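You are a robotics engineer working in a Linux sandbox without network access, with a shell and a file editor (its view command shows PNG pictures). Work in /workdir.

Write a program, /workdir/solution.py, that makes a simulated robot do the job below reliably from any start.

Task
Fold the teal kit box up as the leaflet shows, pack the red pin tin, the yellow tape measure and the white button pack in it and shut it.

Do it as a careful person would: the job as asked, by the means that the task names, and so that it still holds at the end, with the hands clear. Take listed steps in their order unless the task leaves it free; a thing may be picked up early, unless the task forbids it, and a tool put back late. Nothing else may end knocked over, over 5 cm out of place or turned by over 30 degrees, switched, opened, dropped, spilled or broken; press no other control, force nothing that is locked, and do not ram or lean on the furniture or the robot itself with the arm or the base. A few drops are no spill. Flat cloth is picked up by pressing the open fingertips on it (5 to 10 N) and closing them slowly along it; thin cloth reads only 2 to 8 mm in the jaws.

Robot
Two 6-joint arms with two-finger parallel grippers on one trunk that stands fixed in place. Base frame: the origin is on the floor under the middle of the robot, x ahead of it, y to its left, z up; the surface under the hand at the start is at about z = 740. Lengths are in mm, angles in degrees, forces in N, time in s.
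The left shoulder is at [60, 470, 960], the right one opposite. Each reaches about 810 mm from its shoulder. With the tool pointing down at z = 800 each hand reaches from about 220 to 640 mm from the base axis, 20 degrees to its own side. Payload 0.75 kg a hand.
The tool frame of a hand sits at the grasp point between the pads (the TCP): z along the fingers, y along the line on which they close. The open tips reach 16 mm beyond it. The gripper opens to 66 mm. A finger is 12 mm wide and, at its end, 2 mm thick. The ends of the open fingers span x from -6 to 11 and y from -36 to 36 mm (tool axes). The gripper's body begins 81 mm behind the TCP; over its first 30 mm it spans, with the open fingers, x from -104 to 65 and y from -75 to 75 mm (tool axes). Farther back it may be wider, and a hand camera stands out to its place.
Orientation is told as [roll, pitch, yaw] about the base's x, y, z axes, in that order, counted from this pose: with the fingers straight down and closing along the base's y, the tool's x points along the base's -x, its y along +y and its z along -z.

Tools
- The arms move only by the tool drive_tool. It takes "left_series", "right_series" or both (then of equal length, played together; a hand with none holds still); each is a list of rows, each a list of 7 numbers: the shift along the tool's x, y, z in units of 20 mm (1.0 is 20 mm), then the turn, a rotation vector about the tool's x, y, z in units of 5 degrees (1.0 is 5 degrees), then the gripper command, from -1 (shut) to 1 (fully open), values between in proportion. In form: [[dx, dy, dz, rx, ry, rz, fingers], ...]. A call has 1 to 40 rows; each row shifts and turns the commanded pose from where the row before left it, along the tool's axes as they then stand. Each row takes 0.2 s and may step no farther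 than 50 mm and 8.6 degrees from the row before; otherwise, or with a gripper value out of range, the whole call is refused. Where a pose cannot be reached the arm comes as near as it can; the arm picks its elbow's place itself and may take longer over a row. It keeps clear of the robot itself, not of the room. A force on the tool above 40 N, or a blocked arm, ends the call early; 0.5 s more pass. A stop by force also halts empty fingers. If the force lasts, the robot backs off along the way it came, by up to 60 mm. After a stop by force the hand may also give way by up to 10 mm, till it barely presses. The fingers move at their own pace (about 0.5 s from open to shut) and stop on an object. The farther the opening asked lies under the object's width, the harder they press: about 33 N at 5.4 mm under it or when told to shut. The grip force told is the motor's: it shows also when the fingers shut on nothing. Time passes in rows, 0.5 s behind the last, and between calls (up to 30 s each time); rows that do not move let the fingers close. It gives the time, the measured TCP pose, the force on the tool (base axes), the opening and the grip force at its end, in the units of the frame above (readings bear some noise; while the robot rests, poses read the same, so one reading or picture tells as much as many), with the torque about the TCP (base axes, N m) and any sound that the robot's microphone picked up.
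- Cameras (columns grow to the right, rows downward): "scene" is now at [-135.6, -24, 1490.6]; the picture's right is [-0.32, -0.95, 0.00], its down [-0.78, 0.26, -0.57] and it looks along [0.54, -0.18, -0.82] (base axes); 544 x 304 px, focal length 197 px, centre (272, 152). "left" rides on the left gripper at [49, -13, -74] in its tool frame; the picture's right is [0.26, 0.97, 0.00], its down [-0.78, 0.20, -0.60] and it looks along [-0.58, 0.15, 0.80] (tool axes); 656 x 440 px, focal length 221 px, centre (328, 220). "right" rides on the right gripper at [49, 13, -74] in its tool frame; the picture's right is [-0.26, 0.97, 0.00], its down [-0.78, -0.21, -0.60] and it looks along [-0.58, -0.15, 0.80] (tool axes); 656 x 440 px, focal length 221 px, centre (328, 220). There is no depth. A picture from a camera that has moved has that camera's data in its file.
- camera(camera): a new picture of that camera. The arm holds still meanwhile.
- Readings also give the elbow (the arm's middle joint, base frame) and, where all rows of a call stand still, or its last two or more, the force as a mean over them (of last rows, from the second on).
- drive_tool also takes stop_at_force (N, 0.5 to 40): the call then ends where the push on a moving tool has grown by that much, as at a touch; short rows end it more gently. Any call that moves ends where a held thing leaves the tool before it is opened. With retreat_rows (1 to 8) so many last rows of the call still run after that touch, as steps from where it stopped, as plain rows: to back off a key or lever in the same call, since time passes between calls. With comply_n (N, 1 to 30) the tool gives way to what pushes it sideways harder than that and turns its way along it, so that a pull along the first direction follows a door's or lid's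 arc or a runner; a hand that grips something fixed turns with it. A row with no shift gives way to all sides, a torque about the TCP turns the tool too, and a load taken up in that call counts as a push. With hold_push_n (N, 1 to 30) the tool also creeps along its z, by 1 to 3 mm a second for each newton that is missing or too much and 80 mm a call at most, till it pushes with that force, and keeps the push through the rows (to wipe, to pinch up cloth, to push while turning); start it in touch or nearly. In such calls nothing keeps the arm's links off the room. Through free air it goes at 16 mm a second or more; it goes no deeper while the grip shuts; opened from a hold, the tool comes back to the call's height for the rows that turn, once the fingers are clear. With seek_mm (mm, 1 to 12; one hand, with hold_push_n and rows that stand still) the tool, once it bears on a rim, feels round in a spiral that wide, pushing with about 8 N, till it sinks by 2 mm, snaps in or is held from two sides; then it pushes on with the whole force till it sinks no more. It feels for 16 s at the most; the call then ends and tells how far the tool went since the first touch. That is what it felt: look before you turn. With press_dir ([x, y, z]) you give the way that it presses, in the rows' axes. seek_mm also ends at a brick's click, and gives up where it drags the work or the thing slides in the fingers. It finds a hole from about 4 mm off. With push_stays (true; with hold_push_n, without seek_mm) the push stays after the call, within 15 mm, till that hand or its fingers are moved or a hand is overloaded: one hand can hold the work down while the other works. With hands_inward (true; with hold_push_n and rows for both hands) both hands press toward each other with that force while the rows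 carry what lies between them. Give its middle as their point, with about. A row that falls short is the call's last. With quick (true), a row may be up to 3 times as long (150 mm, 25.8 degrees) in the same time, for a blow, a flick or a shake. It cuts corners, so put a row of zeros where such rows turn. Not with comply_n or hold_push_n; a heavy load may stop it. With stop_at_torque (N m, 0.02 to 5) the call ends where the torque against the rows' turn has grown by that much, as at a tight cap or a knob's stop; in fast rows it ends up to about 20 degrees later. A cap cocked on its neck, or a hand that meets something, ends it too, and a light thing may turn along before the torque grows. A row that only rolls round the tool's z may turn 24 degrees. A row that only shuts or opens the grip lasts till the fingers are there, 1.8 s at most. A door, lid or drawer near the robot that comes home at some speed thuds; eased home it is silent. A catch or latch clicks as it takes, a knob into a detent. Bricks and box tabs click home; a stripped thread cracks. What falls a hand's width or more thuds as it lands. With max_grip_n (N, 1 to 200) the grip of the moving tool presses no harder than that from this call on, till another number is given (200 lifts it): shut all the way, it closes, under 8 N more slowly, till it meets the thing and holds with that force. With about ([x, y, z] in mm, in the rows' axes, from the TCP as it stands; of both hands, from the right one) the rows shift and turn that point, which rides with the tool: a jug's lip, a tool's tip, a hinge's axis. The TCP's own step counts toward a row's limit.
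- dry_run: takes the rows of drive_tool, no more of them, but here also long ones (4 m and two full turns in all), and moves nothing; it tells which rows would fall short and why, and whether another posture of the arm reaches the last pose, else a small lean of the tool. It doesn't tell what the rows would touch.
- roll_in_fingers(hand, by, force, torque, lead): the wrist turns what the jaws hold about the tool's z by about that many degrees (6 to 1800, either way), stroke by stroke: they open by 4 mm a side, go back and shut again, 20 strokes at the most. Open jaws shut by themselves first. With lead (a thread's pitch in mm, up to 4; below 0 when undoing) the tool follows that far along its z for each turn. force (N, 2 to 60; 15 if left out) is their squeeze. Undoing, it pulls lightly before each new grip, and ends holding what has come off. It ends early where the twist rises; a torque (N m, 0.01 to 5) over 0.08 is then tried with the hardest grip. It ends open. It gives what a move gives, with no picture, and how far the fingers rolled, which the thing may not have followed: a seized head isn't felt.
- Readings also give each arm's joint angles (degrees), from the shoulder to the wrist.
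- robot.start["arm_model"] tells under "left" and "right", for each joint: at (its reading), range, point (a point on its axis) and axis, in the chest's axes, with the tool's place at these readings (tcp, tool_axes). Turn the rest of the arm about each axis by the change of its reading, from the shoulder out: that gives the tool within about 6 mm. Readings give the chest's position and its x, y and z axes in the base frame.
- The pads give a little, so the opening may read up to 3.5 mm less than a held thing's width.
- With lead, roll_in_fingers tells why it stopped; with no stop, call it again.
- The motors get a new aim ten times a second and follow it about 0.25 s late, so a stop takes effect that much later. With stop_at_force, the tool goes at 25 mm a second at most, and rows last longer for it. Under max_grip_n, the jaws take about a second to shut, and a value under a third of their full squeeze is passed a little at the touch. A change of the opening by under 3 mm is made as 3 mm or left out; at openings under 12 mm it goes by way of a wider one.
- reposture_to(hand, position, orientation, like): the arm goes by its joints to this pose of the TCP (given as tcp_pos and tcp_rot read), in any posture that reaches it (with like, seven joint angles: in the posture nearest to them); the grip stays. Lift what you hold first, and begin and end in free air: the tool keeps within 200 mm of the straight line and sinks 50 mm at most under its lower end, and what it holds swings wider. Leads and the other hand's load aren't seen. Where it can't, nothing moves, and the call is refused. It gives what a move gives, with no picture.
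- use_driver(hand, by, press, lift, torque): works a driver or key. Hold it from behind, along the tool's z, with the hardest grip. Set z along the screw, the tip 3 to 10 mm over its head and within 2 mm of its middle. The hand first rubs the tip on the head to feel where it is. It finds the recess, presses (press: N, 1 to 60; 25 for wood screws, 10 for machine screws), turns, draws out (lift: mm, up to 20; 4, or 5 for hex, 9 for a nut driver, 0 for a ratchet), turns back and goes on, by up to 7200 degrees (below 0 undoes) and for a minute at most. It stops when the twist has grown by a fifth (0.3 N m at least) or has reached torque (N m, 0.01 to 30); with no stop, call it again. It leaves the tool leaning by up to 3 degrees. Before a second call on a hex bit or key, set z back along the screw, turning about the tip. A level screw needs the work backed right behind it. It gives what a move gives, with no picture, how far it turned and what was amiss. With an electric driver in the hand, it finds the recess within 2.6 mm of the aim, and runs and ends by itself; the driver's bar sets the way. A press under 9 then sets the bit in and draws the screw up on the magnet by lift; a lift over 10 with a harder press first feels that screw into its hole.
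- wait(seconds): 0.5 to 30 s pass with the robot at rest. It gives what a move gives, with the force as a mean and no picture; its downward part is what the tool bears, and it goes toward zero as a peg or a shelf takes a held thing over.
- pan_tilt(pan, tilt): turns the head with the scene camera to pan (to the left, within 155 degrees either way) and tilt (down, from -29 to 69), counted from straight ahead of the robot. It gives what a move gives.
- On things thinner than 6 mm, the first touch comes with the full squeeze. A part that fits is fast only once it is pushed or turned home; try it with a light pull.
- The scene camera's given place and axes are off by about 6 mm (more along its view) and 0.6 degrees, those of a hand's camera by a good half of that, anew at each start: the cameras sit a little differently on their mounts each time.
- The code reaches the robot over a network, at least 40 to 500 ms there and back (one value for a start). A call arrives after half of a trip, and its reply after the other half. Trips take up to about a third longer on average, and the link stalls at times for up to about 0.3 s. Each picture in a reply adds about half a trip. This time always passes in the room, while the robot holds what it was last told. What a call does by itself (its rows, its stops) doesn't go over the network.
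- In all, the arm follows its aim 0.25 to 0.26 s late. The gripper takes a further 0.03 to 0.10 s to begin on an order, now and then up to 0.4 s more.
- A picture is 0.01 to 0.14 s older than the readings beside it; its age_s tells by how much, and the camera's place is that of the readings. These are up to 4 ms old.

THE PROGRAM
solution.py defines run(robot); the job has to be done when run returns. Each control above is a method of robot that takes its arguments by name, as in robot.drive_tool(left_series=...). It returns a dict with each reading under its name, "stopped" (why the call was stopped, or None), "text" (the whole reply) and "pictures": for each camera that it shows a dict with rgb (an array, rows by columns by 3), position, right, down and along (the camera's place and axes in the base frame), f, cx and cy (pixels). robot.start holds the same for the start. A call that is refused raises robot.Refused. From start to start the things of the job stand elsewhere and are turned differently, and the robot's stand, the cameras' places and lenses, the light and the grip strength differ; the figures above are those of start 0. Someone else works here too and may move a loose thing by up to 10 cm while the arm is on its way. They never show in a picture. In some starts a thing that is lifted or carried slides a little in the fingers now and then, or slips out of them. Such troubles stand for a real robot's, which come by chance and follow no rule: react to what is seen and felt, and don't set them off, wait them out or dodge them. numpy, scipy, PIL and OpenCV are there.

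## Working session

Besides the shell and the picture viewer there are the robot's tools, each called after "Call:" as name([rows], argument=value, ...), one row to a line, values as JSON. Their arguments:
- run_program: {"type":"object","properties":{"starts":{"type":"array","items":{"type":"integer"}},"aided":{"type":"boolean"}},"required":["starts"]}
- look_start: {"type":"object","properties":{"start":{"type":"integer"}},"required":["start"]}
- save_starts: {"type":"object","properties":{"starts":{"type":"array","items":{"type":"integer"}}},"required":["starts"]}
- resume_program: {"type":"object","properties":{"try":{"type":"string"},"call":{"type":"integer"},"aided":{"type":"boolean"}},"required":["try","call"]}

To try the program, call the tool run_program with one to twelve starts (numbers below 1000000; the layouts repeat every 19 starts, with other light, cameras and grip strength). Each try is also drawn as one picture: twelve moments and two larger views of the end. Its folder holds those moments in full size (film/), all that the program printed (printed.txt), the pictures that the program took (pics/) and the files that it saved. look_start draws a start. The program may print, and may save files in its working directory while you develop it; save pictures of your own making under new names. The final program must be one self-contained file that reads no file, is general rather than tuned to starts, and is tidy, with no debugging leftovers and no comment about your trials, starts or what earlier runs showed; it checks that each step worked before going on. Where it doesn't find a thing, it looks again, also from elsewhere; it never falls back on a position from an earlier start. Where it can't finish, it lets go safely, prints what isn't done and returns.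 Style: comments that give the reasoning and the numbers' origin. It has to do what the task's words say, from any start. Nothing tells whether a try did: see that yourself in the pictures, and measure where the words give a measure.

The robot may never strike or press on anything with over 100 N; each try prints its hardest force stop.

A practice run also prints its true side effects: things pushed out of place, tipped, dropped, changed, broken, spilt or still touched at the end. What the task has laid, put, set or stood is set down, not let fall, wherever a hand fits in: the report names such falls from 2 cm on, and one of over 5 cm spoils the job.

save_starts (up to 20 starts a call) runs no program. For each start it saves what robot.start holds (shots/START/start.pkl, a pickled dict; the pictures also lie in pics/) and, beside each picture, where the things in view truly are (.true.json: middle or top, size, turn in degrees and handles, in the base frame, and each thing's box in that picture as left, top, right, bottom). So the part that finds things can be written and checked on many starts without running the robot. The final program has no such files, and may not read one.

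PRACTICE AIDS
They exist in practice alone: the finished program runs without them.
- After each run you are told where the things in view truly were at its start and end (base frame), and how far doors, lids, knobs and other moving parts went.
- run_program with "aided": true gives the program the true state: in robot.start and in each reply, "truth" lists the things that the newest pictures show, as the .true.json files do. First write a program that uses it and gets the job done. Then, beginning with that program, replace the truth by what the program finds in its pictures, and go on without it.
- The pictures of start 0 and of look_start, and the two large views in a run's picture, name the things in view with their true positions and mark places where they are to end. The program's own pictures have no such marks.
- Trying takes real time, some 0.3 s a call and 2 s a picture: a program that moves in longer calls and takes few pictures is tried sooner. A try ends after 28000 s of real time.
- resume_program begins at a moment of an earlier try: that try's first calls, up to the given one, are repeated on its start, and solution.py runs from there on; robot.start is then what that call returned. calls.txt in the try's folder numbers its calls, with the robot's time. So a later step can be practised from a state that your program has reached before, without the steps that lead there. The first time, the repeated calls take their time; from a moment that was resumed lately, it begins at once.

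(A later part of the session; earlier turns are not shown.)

```bash
cd /workdir/dev; for s in 111 99; do echo == $s; ./lg 040_start$s 170 | sed -n '/>raise_front/,$p' | grep -v Traceback | head -62; done
```

```text
== 111
>raise_front 8
 336 raise_front r [4 -175 18] e[4.2 -4. -3.6] F[-2 -4 4] o42 g0 | 
 337 raise_front r [3 -172 21] e[3.4 -0.8 -0.5] F[0 0 -4] o42 g0 | 
 338 raise_front r [4 -171 23] e[4.2 0.9 0.9] F[3 3 -5] o42 g0 | 
 339 raise_front r [3 -173 21] e[2.5 -1.6 -0.9] F[2 1 -2] o42 g0 | 
 340 raise_front r [2 -172 22] e[2.3 -0.9 -0.5] F[1 2 2] o42 g0 | 
 341 raise_front r [5 -167 14] e[4.8 -1.5 0.7] F[-3 -22 13] o45 g7 | 
 342 raise_front r [5 -167 14] e[5. -1.6 0.5] F[-4 -20 6] o44 g5 | yaw=-1
 343 raise_front r [5 -167 18] e[4.7 -1.4 -1.3] F[3 -8 -5] o44 g5 | fr=1.7
 344 raise_front r [5 -166 28] e[4.9 -1.3 -0.5] F[1 -10 -3] o44 g5 | to=5.9 in=5.6
 345 raise_front r [-6 -149 48] e[-6.4 12.2 8.2] F[-1 0 -5] o42 g0 | fr=-0 to=0 in=0.2
 346 raise_front r [-4 -148 59] e[-4.2 9.4 6.9] F[-1 0 -4] o42 g0 | 
 347 raise_front r [-2 -145 68] e[-1.9 6.1 5.9] F[0 0 -4] o42 g0 | 
 348 raise_front r [2 -141 68] e[1.6 2.1 3.6] F[-3 -7 2] o42 g0 | 
 349 raise_front r [0 -127 73] e[-0.2 -0.9 -0.2] F[-3 -5 2] o42 g0 | 
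 350 raise_front r [-1 -109 81] e[-0.6 0.7 -0.2] F[-2 -5 1] o42 g0 | 
 351 raise_front r [-1 -84 90] e[-1. 1.1 -1.1] F[-3 -6 2] o42 g0 | 
 352 raise_front r [-1 -58 94] e[-1.1 0.2 -1.5] F[-3 -8 1] o42 g0 | 
 353 raise_front r [-6 -47 93] e[-6.1 3.1 -0.9] F[-4 -7 2] o42 g0 | 
 354 raise_front r [-4 -43 89] e[-4.3 1.5 -3.2] F[-4 -7 1] o42 g0 | 
 355 raise_front r [-3 -40 88] e[-3. 0.4 -1.7] F[-3 -8 1] o42 g0 | 
 356 raise_front r [1 -36 81] e[0.7 -1.7 -2.5] F[-4 -9 1] o42 g0 | 
 357 raise_front r [4 -33 70] e[4.1 -4.1 -4.7] F[-4 -9 1] o42 g0 | 
 358 raise_front r [3 -31 58] e[2.6 -3.6 -6.6] F[-3 -8 2] o42 g0 | 
 359 raise_front r [3 -31 49] e[2.6 -3.5 -9.4] F[-3 -7 2] o42 g0 | y=136
 360 raise_front r [1 -130 115] e[-0. 7. 6.5] F[3 6 -3] o42 g0 | 
 361 lock_front r [1 -173 117] e[1.1 1.6 1.8] F[3 6 -2] o66 g0 | 
 -> 364 x=302 y=136 yaw=-1 N=77.9 Nf=90.3 Nb=77.1 F=83.8 Ff=84 Fb=76.9
>raise_front 9
 365 raise_front r [3 -172 21] e[2.7 -0.7 -0.6] F[-2 -3 4] o42 g0 | 
 366 raise_front r [1 -171 22] e[1.2 0.5 -0.3] F[0 -1 -1] o42 g0 | 
 367 raise_front r [2 -165 14] e[2.1 0.1 0.9] F[-3 -19 9] o44 g6 | 
 368 raise_front r [2 -165 14] e[2.1 0.4 1.] F[-1 -17 6] o45 g7 | 
 369 raise_front r [2 -165 17] e[2.3 0.2 -1.7] F[2 -9 -6] o44 g6 | x=303 fr=1.6
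 370 raise_front r [-5 -153 37] e[-4.6 11.3 8.8] F[1 1 -3] o42 g0 | fr=-0
 371 raise_front r [-9 -147 49] e[-9.3 14.5 9.] F[0 0 -4] o42 g0 | 
 372 raise_front r [-8 -146 58] e[-8.2 11.5 6.6] F[1 -1 -4] o42 g0 | 
 373 raise_front r [-6 -143 68] e[-5.9 8.1 5.3] F[0 0 -4] o42 g0 | 
 374 raise_front r [-2 -141 67] e[-1.6 2.1 2.5] F[-3 -5 2] o42 g0 | 
 375 raise_front r [0 -126 73] e[-0.1 0.6 -0.4] F[-3 -5 3] o42 g0 | 
 376 raise_front r [-1 -108 80] e[-1. 0.8 -1.] F[-3 -6 1] o42 g0 | 
 377 raise_front r [-2 -85 89] e[-1.6 -0.7 -1.9] F[-4 -6 1] o42 g0 | 
 378 raise_front r [-2 -58 93] e[-2.1 0.3 -1.7] F[-3 -8 1] o42 g0 | 
 379 raise_front r [-6 -48 93] e[-6.3 2.7 -1.3] F[-4 -7 2] o42 g0 | 
 380 raise_front r [-5 -43 90] e[-5.3 1.5 -2.4] F[-3 -7 1] o42 g0 | 
 381 raise_front r [-4 -40 87] e[-4.2 -0.1 -2.7] F[-4 -7 1] o42 g0 | 
 382 raise_front r [0 -37 81] e[-0.4 -2.5 -2.5] F[-4 -8 2] o42 g0 | 
 383 raise_front r [1 -33 67] e[1. -3.6 -7.3] F[-4 -7 1] o42 g0 | 
 384 raise_front r [3 -31 56] e[2.7 -3. -9.] F[-3 -7 2] o42 g0 | 
 385 raise_front r [3 -30 49] e[2.9 -2.7 -8.9] F[-1 -3 3] o42 g0 | 
 386 raise_front r [-1 -130 114] e[0.3 6.8 5.6] F[4 6 -4] o42 g0 | 
 387 lock_front r [-2 -173 115] e[-2.4 1.9 0.3] F[4 6 -2] o66 g0 | 
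 -> 390 x=303 y=136 yaw=-1 N=77.9 Nf=90.2 Nb=77.1 F=83.8 Ff=84 Fb=76.9
 File "solution.py", line 1816, in stages
 getattr(job, name)(); save(job, name)
 ~~~~~~~~~~~~~~~~~~^^
 File "solution.py", line 1428, in lock_front
 raise Failed('the front wall does not lock')
solmod.Failed: the front wall does not lock

failed in lock_front Failed('the front wall does not lock')
x=303 y=136 yaw=-1 N=77.9 Nf=90.2 Nb=77.1 F=83.8 Ff=84 Fb=76.9
== 99
>raise_front 6
 419 raise_front r [-2 -170 23] e[-1.5 1.1 1.] F[-5 -3 3] o42 g0 | 
 420 raise_front r [0 -171 21] e[0.1 0.4 -0.6] F[-4 -3 2] o42 g0 | 
 421 raise_front r [2 -166 13] e[2.1 -0.8 0.3] F[-6 -15 7] o43 g4 | 
 422 raise_front r [2 -166 13] e[2.1 -0.7 0.4] F[-4 -12 0] o43 g5 | y=59
 423 raise_front r [2 -166 17] e[2. -0.8 -1.9] F[2 -11 -5] o43 g6 | fr=1.6
 424 raise_front r [-9 -144 33] e[-8.8 19.9 4.7] F[0 0 -5] o42 g0 | fr=0.4
 425 raise_front r [-6 -145 44] e[-6.4 16.7 4.1] F[0 0 -4] o42 g0 | 
 426 raise_front r [-5 -144 54] e[-5. 12.8 2.7] F[1 -1 -4] o42 g0 | 
 427 raise_front r [-4 -142 65] e[-3.9 9.3 2.4] F[0 0 -4] o42 g0 | y=58
 428 raise_front r [0 -139 67] e[0.4 3.7 3.3] F[-6 -4 2] o42 g0 | 
 429 raise_front r [-1 -126 74] e[-0.6 0. 0.2] F[-5 -4 0] o42 g0 | 
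 430 raise_front r [-1 -108 80] e[-1.2 1.1 -0.5] F[-6 -4 1] o42 g0 | 
 431 raise_front r [-2 -84 91] e[-1.7 0.6 -0.6] F[-6 -4 1] o42 g0 | 
 432 raise_front r [-2 -57 94] e[-1.9 1.1 -1.4] F[-4 -5 2] o42 g0 | 
 433 raise_front r [-8 -44 93] e[-8.4 6.3 -1.6] F[-6 -4 2] o42 g0 | 
 434 raise_front r [-11 -34 90] e[-11.4 10.4 -1.8] F[-5 -4 0] o42 g0 | 
 435 raise_front r [-6 -36 87] e[-6.2 3.8 -2.3] F[-6 -5 2] o42 g0 | 
 436 raise_front r [-1 -36 80] e[-1.1 -2.1 -3.1] F[-5 -4 2] o42 g0 | 
 437 raise_front r [2 -34 70] e[1.7 -4.5 -3.9] F[-6 -5 2] o42 g0 | 
 438 raise_front r [3 -33 59] e[2.7 -5.4 -5.5] F[-4 -3 1] o42 g0 | 
 439 raise_front r [3 -33 50] e[2.7 -6.2 -8.] F[-5 -6 2] o42 g0 | 
 440 raise_front r [-2 -132 112] e[-0.9 5.2 3.9] F[6 4 -2] o42 g0 | 
 441 lock_front r [-2 -175 113] e[-2.2 -0.4 -1.6] F[5 2 -3] o66 g0 | 
 -> 444 x=344 y=58 yaw=10 F=79.3 Fb=75.1 Ff=83.7 to=0.8 N=77.5 in=0.9 Nb=74.9 Nf=81.6
>raise_front 7
 445 raise_front r [2 -170 23] e[1.6 1.4 0.7] F[-4 -3 2] o42 g0 | 
 446 raise_front r [1 -170 23] e[1.5 1.2 0.5] F[1 1 0] o42 g0 | 
 447 raise_front r [-1 -172 22] e[-0.6 -0. -0.4] F[5 1 -4] o42 g0 | 
 448 raise_front r [2 -165 13] e[2.1 0.6 0.2] F[-6 -17 8] o43 g5 | 
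 449 raise_front r [2 -165 13] e[2. 0.7 0.3] F[0 -10 -2] o43 g5 | 
 450 raise_front r [2 -165 19] e[1.9 0.5 -0.2] F[4 -6 -5] o43 g4 | fr=3.1
 451 raise_front r [-3 -151 32] e[-2.7 13.6 3.8] F[1 -2 -5] o42 g1 | fr=11.3 to=6.9 in=6
 452 raise_front r [-4 -147 44] e[-3.7 14.3 3.3] F[1 -1 -7] o42 g1 | fr=16.7 to=7.9
 453 raise_front r [-5 -145 53] e[-4.7 11.9 1.1] F[1 -1 -7] o42 g1 | fr=21.4
 454 raise_front r [-5 -143 62] e[-4.8 8.9 -0.5] F[-1 -1 -6] o42 g0 | fr=26.5
 455 raise_front r [0 -142 65] e[-0.4 0.5 0.9] F[-7 -6 1] o42 g1 | fr=27.9
 456 raise_front r [3 -130 73] e[3.2 -3.4 -0.2] F[-5 -7 1] o42 g1 | fr=35.6 in=7.2
 457 raise_front r [3 -111 82] e[3.3 -1.4 1.4] F[-6 -6 1] o42 g1 | fr=48.9
 458 raise_front r [2 -84 93] e[2.1 0.7 1.4] F[-5 -6 0] o42 g1 | fr=69.4 in=6 Nf=83.8
 459 raise_front r [-3 -56 94] e[-3.4 2.8 -1.1] F[-4 -6 1] o42 g1 | Ff=90.2 fr=90 to=6.2 Nf=90.4
 460 raise_front r [-3 -48 93] e[-3.4 2.1 -1.] F[-5 -9 2] o42 g1 | Ff=108.6 fr=93.4 to=9.4 Nf=105.3
 461 raise_front r [-3 -42 91] e[-3.3 2.8 -1.1] F[-6 -10 4] o42 g1 | Ff=129.3 fr=95.8 to=13.8 N=76.4 in=10.4 Nf=120.9
 462 raise_front r [-3 -39 90] e[-3.3 0.5 0.5] F[-8 -8 5] o42 g0 | F=78 Ff=135.1 fr=96.8 to=14.9 N=75.2 in=11.4 Nf=124.7
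 463 raise_front r [-2 -33 85] e[-1.8 1.1 1.3] F[-7 -7 7] o42 g0 | Ff=138.3 fr=97.8 to=29 N=73.7 Nf=126.4
 464 raise_front r [-2 -27 76] e[-2. 2.3 1.8] F[-10 -7 10] o41 g0 | F=76.1 Ff=136.2 to=50.1 Nf=124.1
 465 raise_front r [-2 -25 74] e[-1.7 2.2 9.9] F[-15 -12 21] o41 g0 | Ff=137.3 to=53 Nf=127.5
 466 raise_front r [-2 -26 74] e[-1.8 1.7 15.4] F[-14 -10 29] o40 g0 | F=74.6 Ff=135.4 to=54.8 N=74.7 Nf=129.2
 467 raise_front r [0 -132 113] e[4.3 -4.8 -6.5] F[6 4 -2] o42 g0 | x=345 Ff=83.8 fr=55.5 to=27.5 in=1.5 Nf=81.6
 468 lock_front r [0 -176 115] e[0.3 -1.4 -0.] F[6 4 -3] o66 g0 | 
 -> 471 x=345 y=58 yaw=10 F=74.2 Fb=75.1 Ff=83.8 fr=55.5 to=27.5 N=74.1 in=1.5 Nb=74.9 Nf=81.6
 File "solution.py", line 1816, in stages
 getattr(job, name)(); save(job, name)
 ~~~~~~~~~~~~~~~~~~^^
 File "solution.py", line 1428, in lock_front
 raise Failed('the front wall does not lock')
solmod.Failed: the front wall does not lock

failed in lock_front Failed('the front wall does not lock')
x=345 y=58 yaw=10 F=74.2 Fb=75.1 Ff=83.8 fr=55.5 to=27.5 N=74.1 in=1.5 Nb=74.9 Nf=81.6
```

```bash
cd /workdir/dev; ./lg 040_start111 150 | awk '/^>stroke/{c++} c==4||c==6||c==7||c==13||c==14' | grep -v margin | grep -v ' go \| slide' | grep -E 'stroke far|stroke near|=|!' | cut -c1-140 | head -40; ./lg 040_start111 150 | awk '/^>push_ear/{c++} c==1||c==2||c==4' | grep -E '>|=|!' | cut -c1-140 | head -40
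```

```text
>stroke far left 0 170 200 27
 73 stroke l [108 0 4] e[-0.2 0.3 1.2] F[3 -4 15] o66 g0 | z=741
 ! 74 ['stopped in row 21 (left hand): the held thing left the tool; the commanded pose is now the measured one']
 75 stroke l [95 4 23] e[5.4 3.8 2.7] F[6 -2 18] o47 g0 | x=345 y=114 F=78.4
 76 stroke l [106 -1 15] e[-1.3 -0.8 -0.8] F[-6 6 2] o66 g0 | x=341 y=113 yaw=-2 z=742 F=44
 -> 78 x=341 y=113 yaw=-2 F=44
>stroke far left 0 170 200 27
 91 stroke l [79 -1 4] e[2.1 -0.7 1.4] F[7 -6 12] o60 g0 | z=741
 92 stroke l [68 2 23] e[0.4 1.7 1.8] F[0 1 22] o55 g0 | x=338 y=113 F=101
 93 stroke l [56 3 10] e[5.9 3.5 4.4] F[9 -4 28] o13 g12 | x=336 y=115 F=155 Ff=-50 Fb=-50.2
 ! 94 ['stopped in row 2 (left hand): the force on the tool passed its limit at 42 N (the readings are from after the stop); the commanded p
 94 stroke l [60 4 14] e[0. 0. 0.] F[0 2 3] o25 g0 | x=335 F=132.5 Ff=-31.4 Fb=-31.4
 95 stroke l [75 0 81] e[-1.8 0.2 -0.5] F[-7 6 0] o66 g0 | x=324 yaw=-5 z=742 F=86.2
 -> 96 x=324 y=115 yaw=-5 F=86.2 Ff=-31.4 Fb=-31.4
 -> 98 x=324 y=115 yaw=-5 F=86.2 Ff=-31.4 Fb=-31.4
>stroke far left -55 170 200 27
 105 stroke l [75 54 4] e[0.5 -0.5 1.1] F[4 -3 14] o54 g0 | z=741
 106 stroke l [68 55 24] e[0.3 0.4 2.2] F[-3 2 24] o56 g0 | y=114 F=101.7
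 107 stroke l [57 56 9] e[6.2 1.3 3.1] F[9 -5 29] o11 g9 | x=323 y=115 F=160.9 Ff=-77.7 Fb=-77.6
 108 stroke l [73 53 16] e[-1. -2.4 1.] F[0 -1 -4] o55 g0 | x=318 y=114 z=742 F=91.3 Ff=-38.1 Fb=-38.2
 -> 110 x=318 y=114 yaw=-5 F=91.3 Ff=-38.1 Fb=-38.2
 -> 115 x=318 y=114 yaw=-5 F=91.3 Ff=-38.1 Fb=-38.2
 -> 126 x=390 y=154 yaw=-1 F=91.3 Ff=-38.1 Fb=-38.2
 -> 129 x=390 y=154 yaw=-1 F=91 Ff=-38.1 Fb=-38.2
>stroke near left 0 170 200 27
 179 stroke l [-77 -1 4] e[0.6 -0.8 1.1] F[-6 7 26] o60 g0 | z=741
 180 stroke l [-67 0 24] e[0.3 -0.3 2.1] F[-7 4 25] o55 g0 | x=418 y=154 N=101.9 Ff=-17
 ! 181 ['stopped in row 12 (left hand): the force on the tool passed its limit at 40 N (the readings are from after the stop); the commanded
 181 stroke l [-60 -1 15] e[0. 0. 0.] F[4 -3 8] o10 g5 | x=419 N=149.3 Nf=-34.8 Nb=-34.9 Ff=-15.7
 182 stroke l [-77 -1 14] e[-0.7 -0.6 -0.6] F[4 -4 -4] o60 g0 | x=422 z=742 N=83.3 Nf=-12.6 Nb=-12.7 Ff=-13.3 Fb=-30.6
 -> 184 x=422 y=154 yaw=1 N=83.3 Nf=-12.6 Nb=-12.7 F=90.1 Ff=-13.3 Fb=-30.6
>stroke near left 0 170 200 27
 190 stroke l [-75 -1 4] e[0.5 -1.4 1.3] F[-5 6 23] o56 g0 | z=741
 191 stroke l [-67 -1 23] e[0.5 -0.9 1.8] F[-7 4 22] o54 g0 | x=421 N=103.1
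 ! 192 ['stopped in row 12 (left hand): the force on the tool passed its limit at 40 N (the readings are from after the stop); the commanded
 192 stroke l [-60 -1 15] e[0. 0. 0.] F[6 -5 4] o10 g3 | x=422 y=153 N=148.8 Nf=-35.1 Nb=-35.3
 193 stroke l [-75 -2 15] e[-0.3 -1.7 0.2] F[5 -5 -4] o57 g0 | x=425 yaw=2 z=742 N=85.2 Nf=-13.6 Nb=-13.7 Ff=-10.7
 -> 195 x=425 y=153 yaw=2 N=85.2 Nf=-13.6 Nb=-13.7 F=90.1 Ff=-10.7 Fb=-30.1
CHECKPOINT fold_sides call 195 t 460.8 x=425 y=153 yaw=2 N=85.2 Nf=-13.6 Nb=-13.7 F=90.1 Ff=-10.7 Fb=-30.1
 -> 200 x=425 y=153 yaw=2 N=85.2 Nf=-13.6 Nb=-13.7 F=90.1 Ff=-10.7 Fb=-30.1
>push_ear far back ear 63
 224 press r [2 -41 6] e[1.8 0.5 -0.1] F[-1 0 22] o0 g23 | z=741
 226 push_ear l [82 122 17] e[0.6 -1.2 -0.4] F[7 -3 -4] o40 g0 | Fb=-10.3
 227 push_ear l [56 123 18] e[-0.2 0.1 -1.] F[8 -1 -4] o40 g0 | Fb=20
 228 push_ear l [40 107 24] e[-0.8 -2. 0.9] F[7 -1 -6] o29 g0 | F=87.8 Fb=55.5
 229 push_ear l [33 83 23] e[-0.8 -2.4 0.1] F[6 -1 -4] o19 g1 | Fb=86.7
 230 push_ear l [37 57 19] e[0.2 -0.7 0.8] F[-5 3 2] o16 g0 | Fb=115.7
 231 push_ear l [56 37 15] e[4.2 1.7 0.9] F[-5 5 2] o16 g0 | F=85.7 Fb=148.8
 232 push_ear l [42 110 44] e[0.3 3.6 -0.3] F[1 0 -4] o29 g0 | Fb=77.1
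 234 let_go r [0 -40 23] e[-1.6 0.3 -8.1] F[4 4 -4] o0 g23 | x=378 y=104 z=742
 -> 237 x=378 y=104 yaw=-5 N=85 Nf=-13.6 Nb=-13.7 F=85.5 Ff=-21.2 Fb=77.1
 -> 242 x=378 y=104 yaw=-5 N=85 Nf=-13.6 Nb=-13.7 F=85.5 Ff=-21.2 Fb=77.1
>push_ear near back ear 55
 247 press r [2 -41 6] e[1.5 0.2 -0.1] F[1 1 20] o0 g22 | x=379 y=105 z=741
 251 push_ear l [-73 124 16] e[-1.3 0. -0.5] F[-5 -1 2] o41 g0 | Nb=-2.9
 252 push_ear l [-52 120 21] e[-0. 0.9 -0.2] F[-5 3 2] o36 g0 | Nb=28.5
 253 push_ear l [-39 103 25] e[-0.1 -1.3 -0.] F[-5 3 2] o26 g0 | y=104 N=83.2 Nb=62
 254 push_ear l [-35 82 21] e[-1.3 1.9 -1.1] F[-4 3 2] o17 g0 | Nb=87.2
 255 push_ear l [-39 57 16] e[-1.1 1.4 -1.8] F[-5 4 2] o17 g0 | Nb=117.4
 256 push_ear l [-54 35 12] e[-2.6 -0.1 -1.1] F[5 -1 -2] o17 g0 | N=81.1 Nb=150.5
 257 push_ear l [-42 111 44] e[3.3 0.6 1.9] F[4 -2 -6] o29 g0 | Nb=77.3
 259 let_go r [2 -41 29] e[0.1 0.2 -1.4] F[4 7 -5] o0 g23 | y=105 z=742
 -> 262 x=379 y=105 yaw=-5 N=81.1 Nf=-13.6 Nb=77.3 F=85.5 Ff=-21.2 Fb=77.1
 -> 267 x=379 y=105 yaw=-5 N=81.1 Nf=-13.6 Nb=77.3 F=85.5 Ff=-21.2 Fb=77.1
>push_ear near front ear 63
 292 press l [2 41 7] e[1.7 -0.8 1.] F[1 -1 21] o0 g22 | x=380 y=104 z=741
 296 push_ear r [-74 -123 18] e[-2.6 1.5 0.4] F[-3 -5 2] o40 g0 | Nf=-3.3
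 297 push_ear r [-52 -119 24] e[-0.6 -0.8 -0.3] F[-3 -4 2] o35 g0 | N=82.1 Nf=29.7
 298 push_ear r [-37 -99 27] e[0.9 0.7 0.4] F[-4 -6 2] o24 g0 | Nf=66.8
 299 push_ear r [-36 -71 21] e[-1.8 2.7 -0.5] F[-2 -7 3] o15 g1 | Nf=101.2
 300 push_ear r [-50 -45 14] e[-8.6 2.3 -2.4] F[-4 -8 3] o15 g0 | N=78.2 Nf=138.2
 301 push_ear r [-70 -28 11] e[-10.1 2.6 -2.8] F[-2 -6 3] o15 g0 | Nf=171.9
 302 push_ear r [-42 -107 46] e[11.5 -2.2 4.6] F[4 3 -3] o29 g0 | Nf=90.4
 304 let_go l [1 41 33] e[-1. 0.4 0.6] F[5 -2 -5] o0 g22 | x=381 z=742
 -> 307 x=381 y=104 yaw=-5 N=77.9 Nf=90.4 Nb=77.3 F=83.8 Ff=84.2 Fb=77.1
CHECKPOINT fold_ears call 307 t 664.5 x=381 y=104 yaw=-5 N=77.9 Nf=90.4 Nb=77.3 F=83.8 Ff=84.2 Fb=77.1
>best_placing
 -> 312 x=381 y=104 yaw=-5 N=77.9 Nf=90.4 Nb=77.3 F=83.8 Ff=84.2 Fb=77.1
 318 slide l [1 195 4] e[-0.4 -0.8 0.7] F[0 1 17] o0 g22 r [1 -101 3] e[-0.5 0. -0.4] F[0 1 14] o0 g22 | z=741
 319 slide l [-102 220 5] e[3.5 -1.9 0.8] F[7 0 8] o0 g22 r [-84 -75 3] e[-5. -1.7 -0.4] F[2 -5 4] o0 g23 | x=303 y=135 yaw=-2 z=742
```

```bash
cd /workdir/dev; ./lg 040_start100 150 | awk '/^>raise_back/{c++} c==1' | grep -v margin | grep -v ' go ' | cut -c1-140 | head -36;  ./lg 040_start100 150 | awk '/^>pack/{c++} c==1' | grep -v margin | cut -c1-140 | head -24; ./lg 040_start100 150 | sed -n '/^>raise_back/,$p' | grep -E '^ ->|^>' | cut -c1-100 | head -30
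```

```text
>raise_back 0.7
 234 press r [2 -2 3] e[2. 2.7 0.2] F[-3 -8 13] o0 g26 | z=741
 235 lift_lid l [0 281 58] e[0. -0.6 -1.9] F[0 0 3] o30 g0 | 
 236 lift_lid l [1 281 29] e[1.3 -0.5 1.6] F[2 0 2] o30 g0 | 
 237 lift_lid l [-1 281 27] e[-0.7 -0.4 -0.3] F[1 0 4] o2 g17 | tu=66.9
 238 lift_lid l [-1 266 87] e[-0.8 1.1 0.3] F[-1 1 -5] o2 g18 | ba=10.8 li=8.7 tu=61.1
 239 lift_lid l [0 235 138] e[0.1 2.6 -0.1] F[-1 4 -4] o2 g18 | x=334 ba=23.3 li=14.7 tu=55.6
 240 lift_lid l [1 184 179] e[0.9 -1.6 1.7] F[-3 6 0] o2 g17 | ba=30.9 li=29.6 tu=44.7
 241 lift_lid l [1 130 202] e[1. 0.8 1.] F[-3 8 0] o2 g17 | ba=44.8 li=33.3 tu=38.7
 242 lift_lid l [-2 240 178] e[-3.2 2.6 -2.8] F[-1 0 -3] o34 g0 | ba=14.6 li=12.4 tu=55.4
 -> 244 x=334 y=82 yaw=-5 ba=14.6 Nw=90.5 li=12.4 tu=55.4 Fw=92.5
 245 let_go r [3 1 87] e[1.9 3.3 4.3] F[0 1 -4] o0 g26 | x=335 y=84
 -> 248 x=335 y=84 yaw=-5 ba=14.6 Nw=90.5 li=12.4 tu=55.4 Fw=92.5
 -> 253 x=335 y=84 yaw=-5 ba=14.6 Nw=90.5 li=12.4 tu=55.4 Fw=92.5
>pack red pin tin
 322 go r [316 -249 104] e[-0.9 -0.3 -1.2] F[-13 -5 0] o66 g0 | 
 thing red pin tin [632.0, -188.0, 759.0] 82.0 0
 thing white button pack [456.0, -152.0, 759.0] 75.0 0
 thing yellow tape measure [544.0, -170.0, 758.0] 59.0 0
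 324 pack r [316 -245 47] e[-1.2 4.1 1.9] F[1 1 3] o66 g0 | 
 325 pack r [316 -247 45] e[-1.3 2.1 -0.6] F[1 1 3] o66 g0 | 
 326 pack r [315 -248 41] e[-2.4 0.7 -4.3] F[9 4 -1] o66 g0 | 
 327 pack r [318 -248 48] e[1.5 1. 2.7] F[8 4 -2] o66 g0 | 
 328 pack r [315 -249 42] e[-2. -0.4 -3.] F[13 7 -3] o66 g0 | 
 329 pack r [315 -249 17] e[-2.2 -0.5 1.3] F[-11 -5 5] o66 g0 | 
 330 pack r [316 -249 17] e[-0.6 -0.1 1.3] F[-5 -3 6] o66 g0 | 
 331 pack r [319 -248 16] e[1.6 0.8 0.5] F[-6 -2 4] o45 g10 | 
 332 pack r [314 -251 92] e[-2.5 -2.1 -8.5] F[1 0 -5] o45 g10 | 
 333 go r [-31 32 94] e[-0.1 3.2 1.2] F[5 14 -3] o45 g11 | 
 335 pack r [-25 26 57] e[6.4 -2.6 -5.1] F[0 1 2] o45 g10 | 
 336 pack r [-28 28 61] e[2.7 -0.9 -1.4] F[6 13 -4] o45 g10 | 
 337 pack r [-29 28 63] e[1.6 -0.5 0.3] F[5 13 -4] o45 g10 | 
 338 pack r [-30 28 62] e[0.7 -0.3 -0.1] F[5 12 -3] o45 g10 | 
 339 pack r [-31 24 12] e[-0.4 -4.5 -3.5] F[-4 -11 1] o45 g10 | 
 340 pack r [-31 28 15] e[0.5 -0.2 -0.4] F[-4 -8 1] o45 g10 | 
 341 pack r [-30 30 8] e[0.9 1. 0.1] F[-1 -4 3] o44 g10 | 
 342 pack r [-31 29 7] e[-0. 0.1 -0.5] F[3 7 -2] o50 g0 | 
 343 pack r [-32 28 102] e[-1.3 -0.1 -0.3] F[0 0 -4] o50 g0 | 
>raise_back 0.7
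 -> 244 x=334 y=82 yaw=-5 ba=14.6 Nw=90.5 li=12.4 tu=55.4 Fw=92.5
 -> 248 x=335 y=84 yaw=-5 ba=14.6 Nw=90.5 li=12.4 tu=55.4 Fw=92.5
 -> 253 x=335 y=84 yaw=-5 ba=14.6 Nw=90.5 li=12.4 tu=55.4 Fw=92.5
>raise_back 0.45
 -> 267 x=336 y=85 yaw=-5 ba=16.6 Nw=90.5 li=17.8 tu=46 Fw=92.5
 -> 271 x=337 y=87 yaw=-5 ba=16.6 Nw=90.5 li=17.7 tu=46 Fw=92.5
 -> 275 x=337 y=87 yaw=-5 ba=16.6 Nw=90.5 li=17.7 tu=46 Fw=92.5
>raise_back 0.45
 -> 287 x=338 y=88 yaw=-5 ba=18.8 Nw=90.5 li=18.3 tu=39.3 Fw=92.5
 -> 291 x=339 y=88 yaw=-5 ba=18.8 Nw=90.5 li=18.2 tu=39.3 Fw=92.5
 -> 295 x=339 y=88 yaw=-5 ba=18.8 Nw=90.5 li=18.2 tu=39.3 Fw=92.5
>raise_back 0.45
 -> 310 x=340 y=90 yaw=-5 ba=22.3 Nw=90.4 li=18.8 tu=33.4 Fw=92.5
 -> 320 x=339 y=90 yaw=-5 ba=30.2 Nw=90.4 li=19.4 tu=33.4 Fw=92.5
>pack red pin tin
 -> 344 x=339 y=90 yaw=-5 ba=30.2 Nw=90.4 li=19.4 tu=33.4 Fw=92.5
>pack white button pack
 -> 367 x=339 y=90 yaw=-5 ba=30.2 Nw=90.4 li=19.4 tu=33.4 Fw=92.5
>pack yellow tape measure
 -> 387 x=339 y=90 yaw=-5 ba=30.2 Nw=90.4 li=19.4 tu=33.4 Fw=92.5
```

```bash
cd /workdir/dev; ls; ls src; wc -l src/*.py *.py
```

```text
a_core.py
all.sh
b_vision.py
ba.py
build.sh
c_motion.py
cal.py
devtools.py
e1.py
env.py
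fing.py
hinges.py
kin.py
lg
lib0.py
lib1.py
mont.py
off.py
old
r.py
rect.py
rob0.py
spy.py
src
st.py
stiff.py
stub.py
test1.py
trk.py
trk2.py
trueposes.npy
truth.py
util.py
variant.py
x33.py
x34.py
a_core.py
b_vision.py
c_motion.py
d_room.py
e_place.py
f_stroke.py
g_tray.py
h_lid.py
i_pack.py
j_job.py
   241 src/a_core.py
   277 src/b_vision.py
   215 src/c_motion.py
   186 src/d_room.py
   166 src/e_place.py
   128 src/f_stroke.py
   223 src/g_tray.py
   144 src/h_lid.py
    68 src/i_pack.py
    56 src/j_job.py
   220 a_core.py
   277 b_vision.py
    70 ba.py
   186 c_motion.py
    26 cal.py
    52 devtools.py
    31 e1.py
    13 env.py
    45 fing.py
    22 hinges.py
    41 kin.py
    17 lib0.py
    23 lib1.py
    20 mont.py
     5 off.py
     7 r.py
    17 rect.py
    46 rob0.py
    78 spy.py
    24 st.py
    27 stiff.py
    53 stub.py
    11 test1.py
    13 trk.py
     9 trk2.py
    38 truth.py
    15 util.py
     1 variant.py
    58 x33.py
    81 x34.py
  3230 total
```

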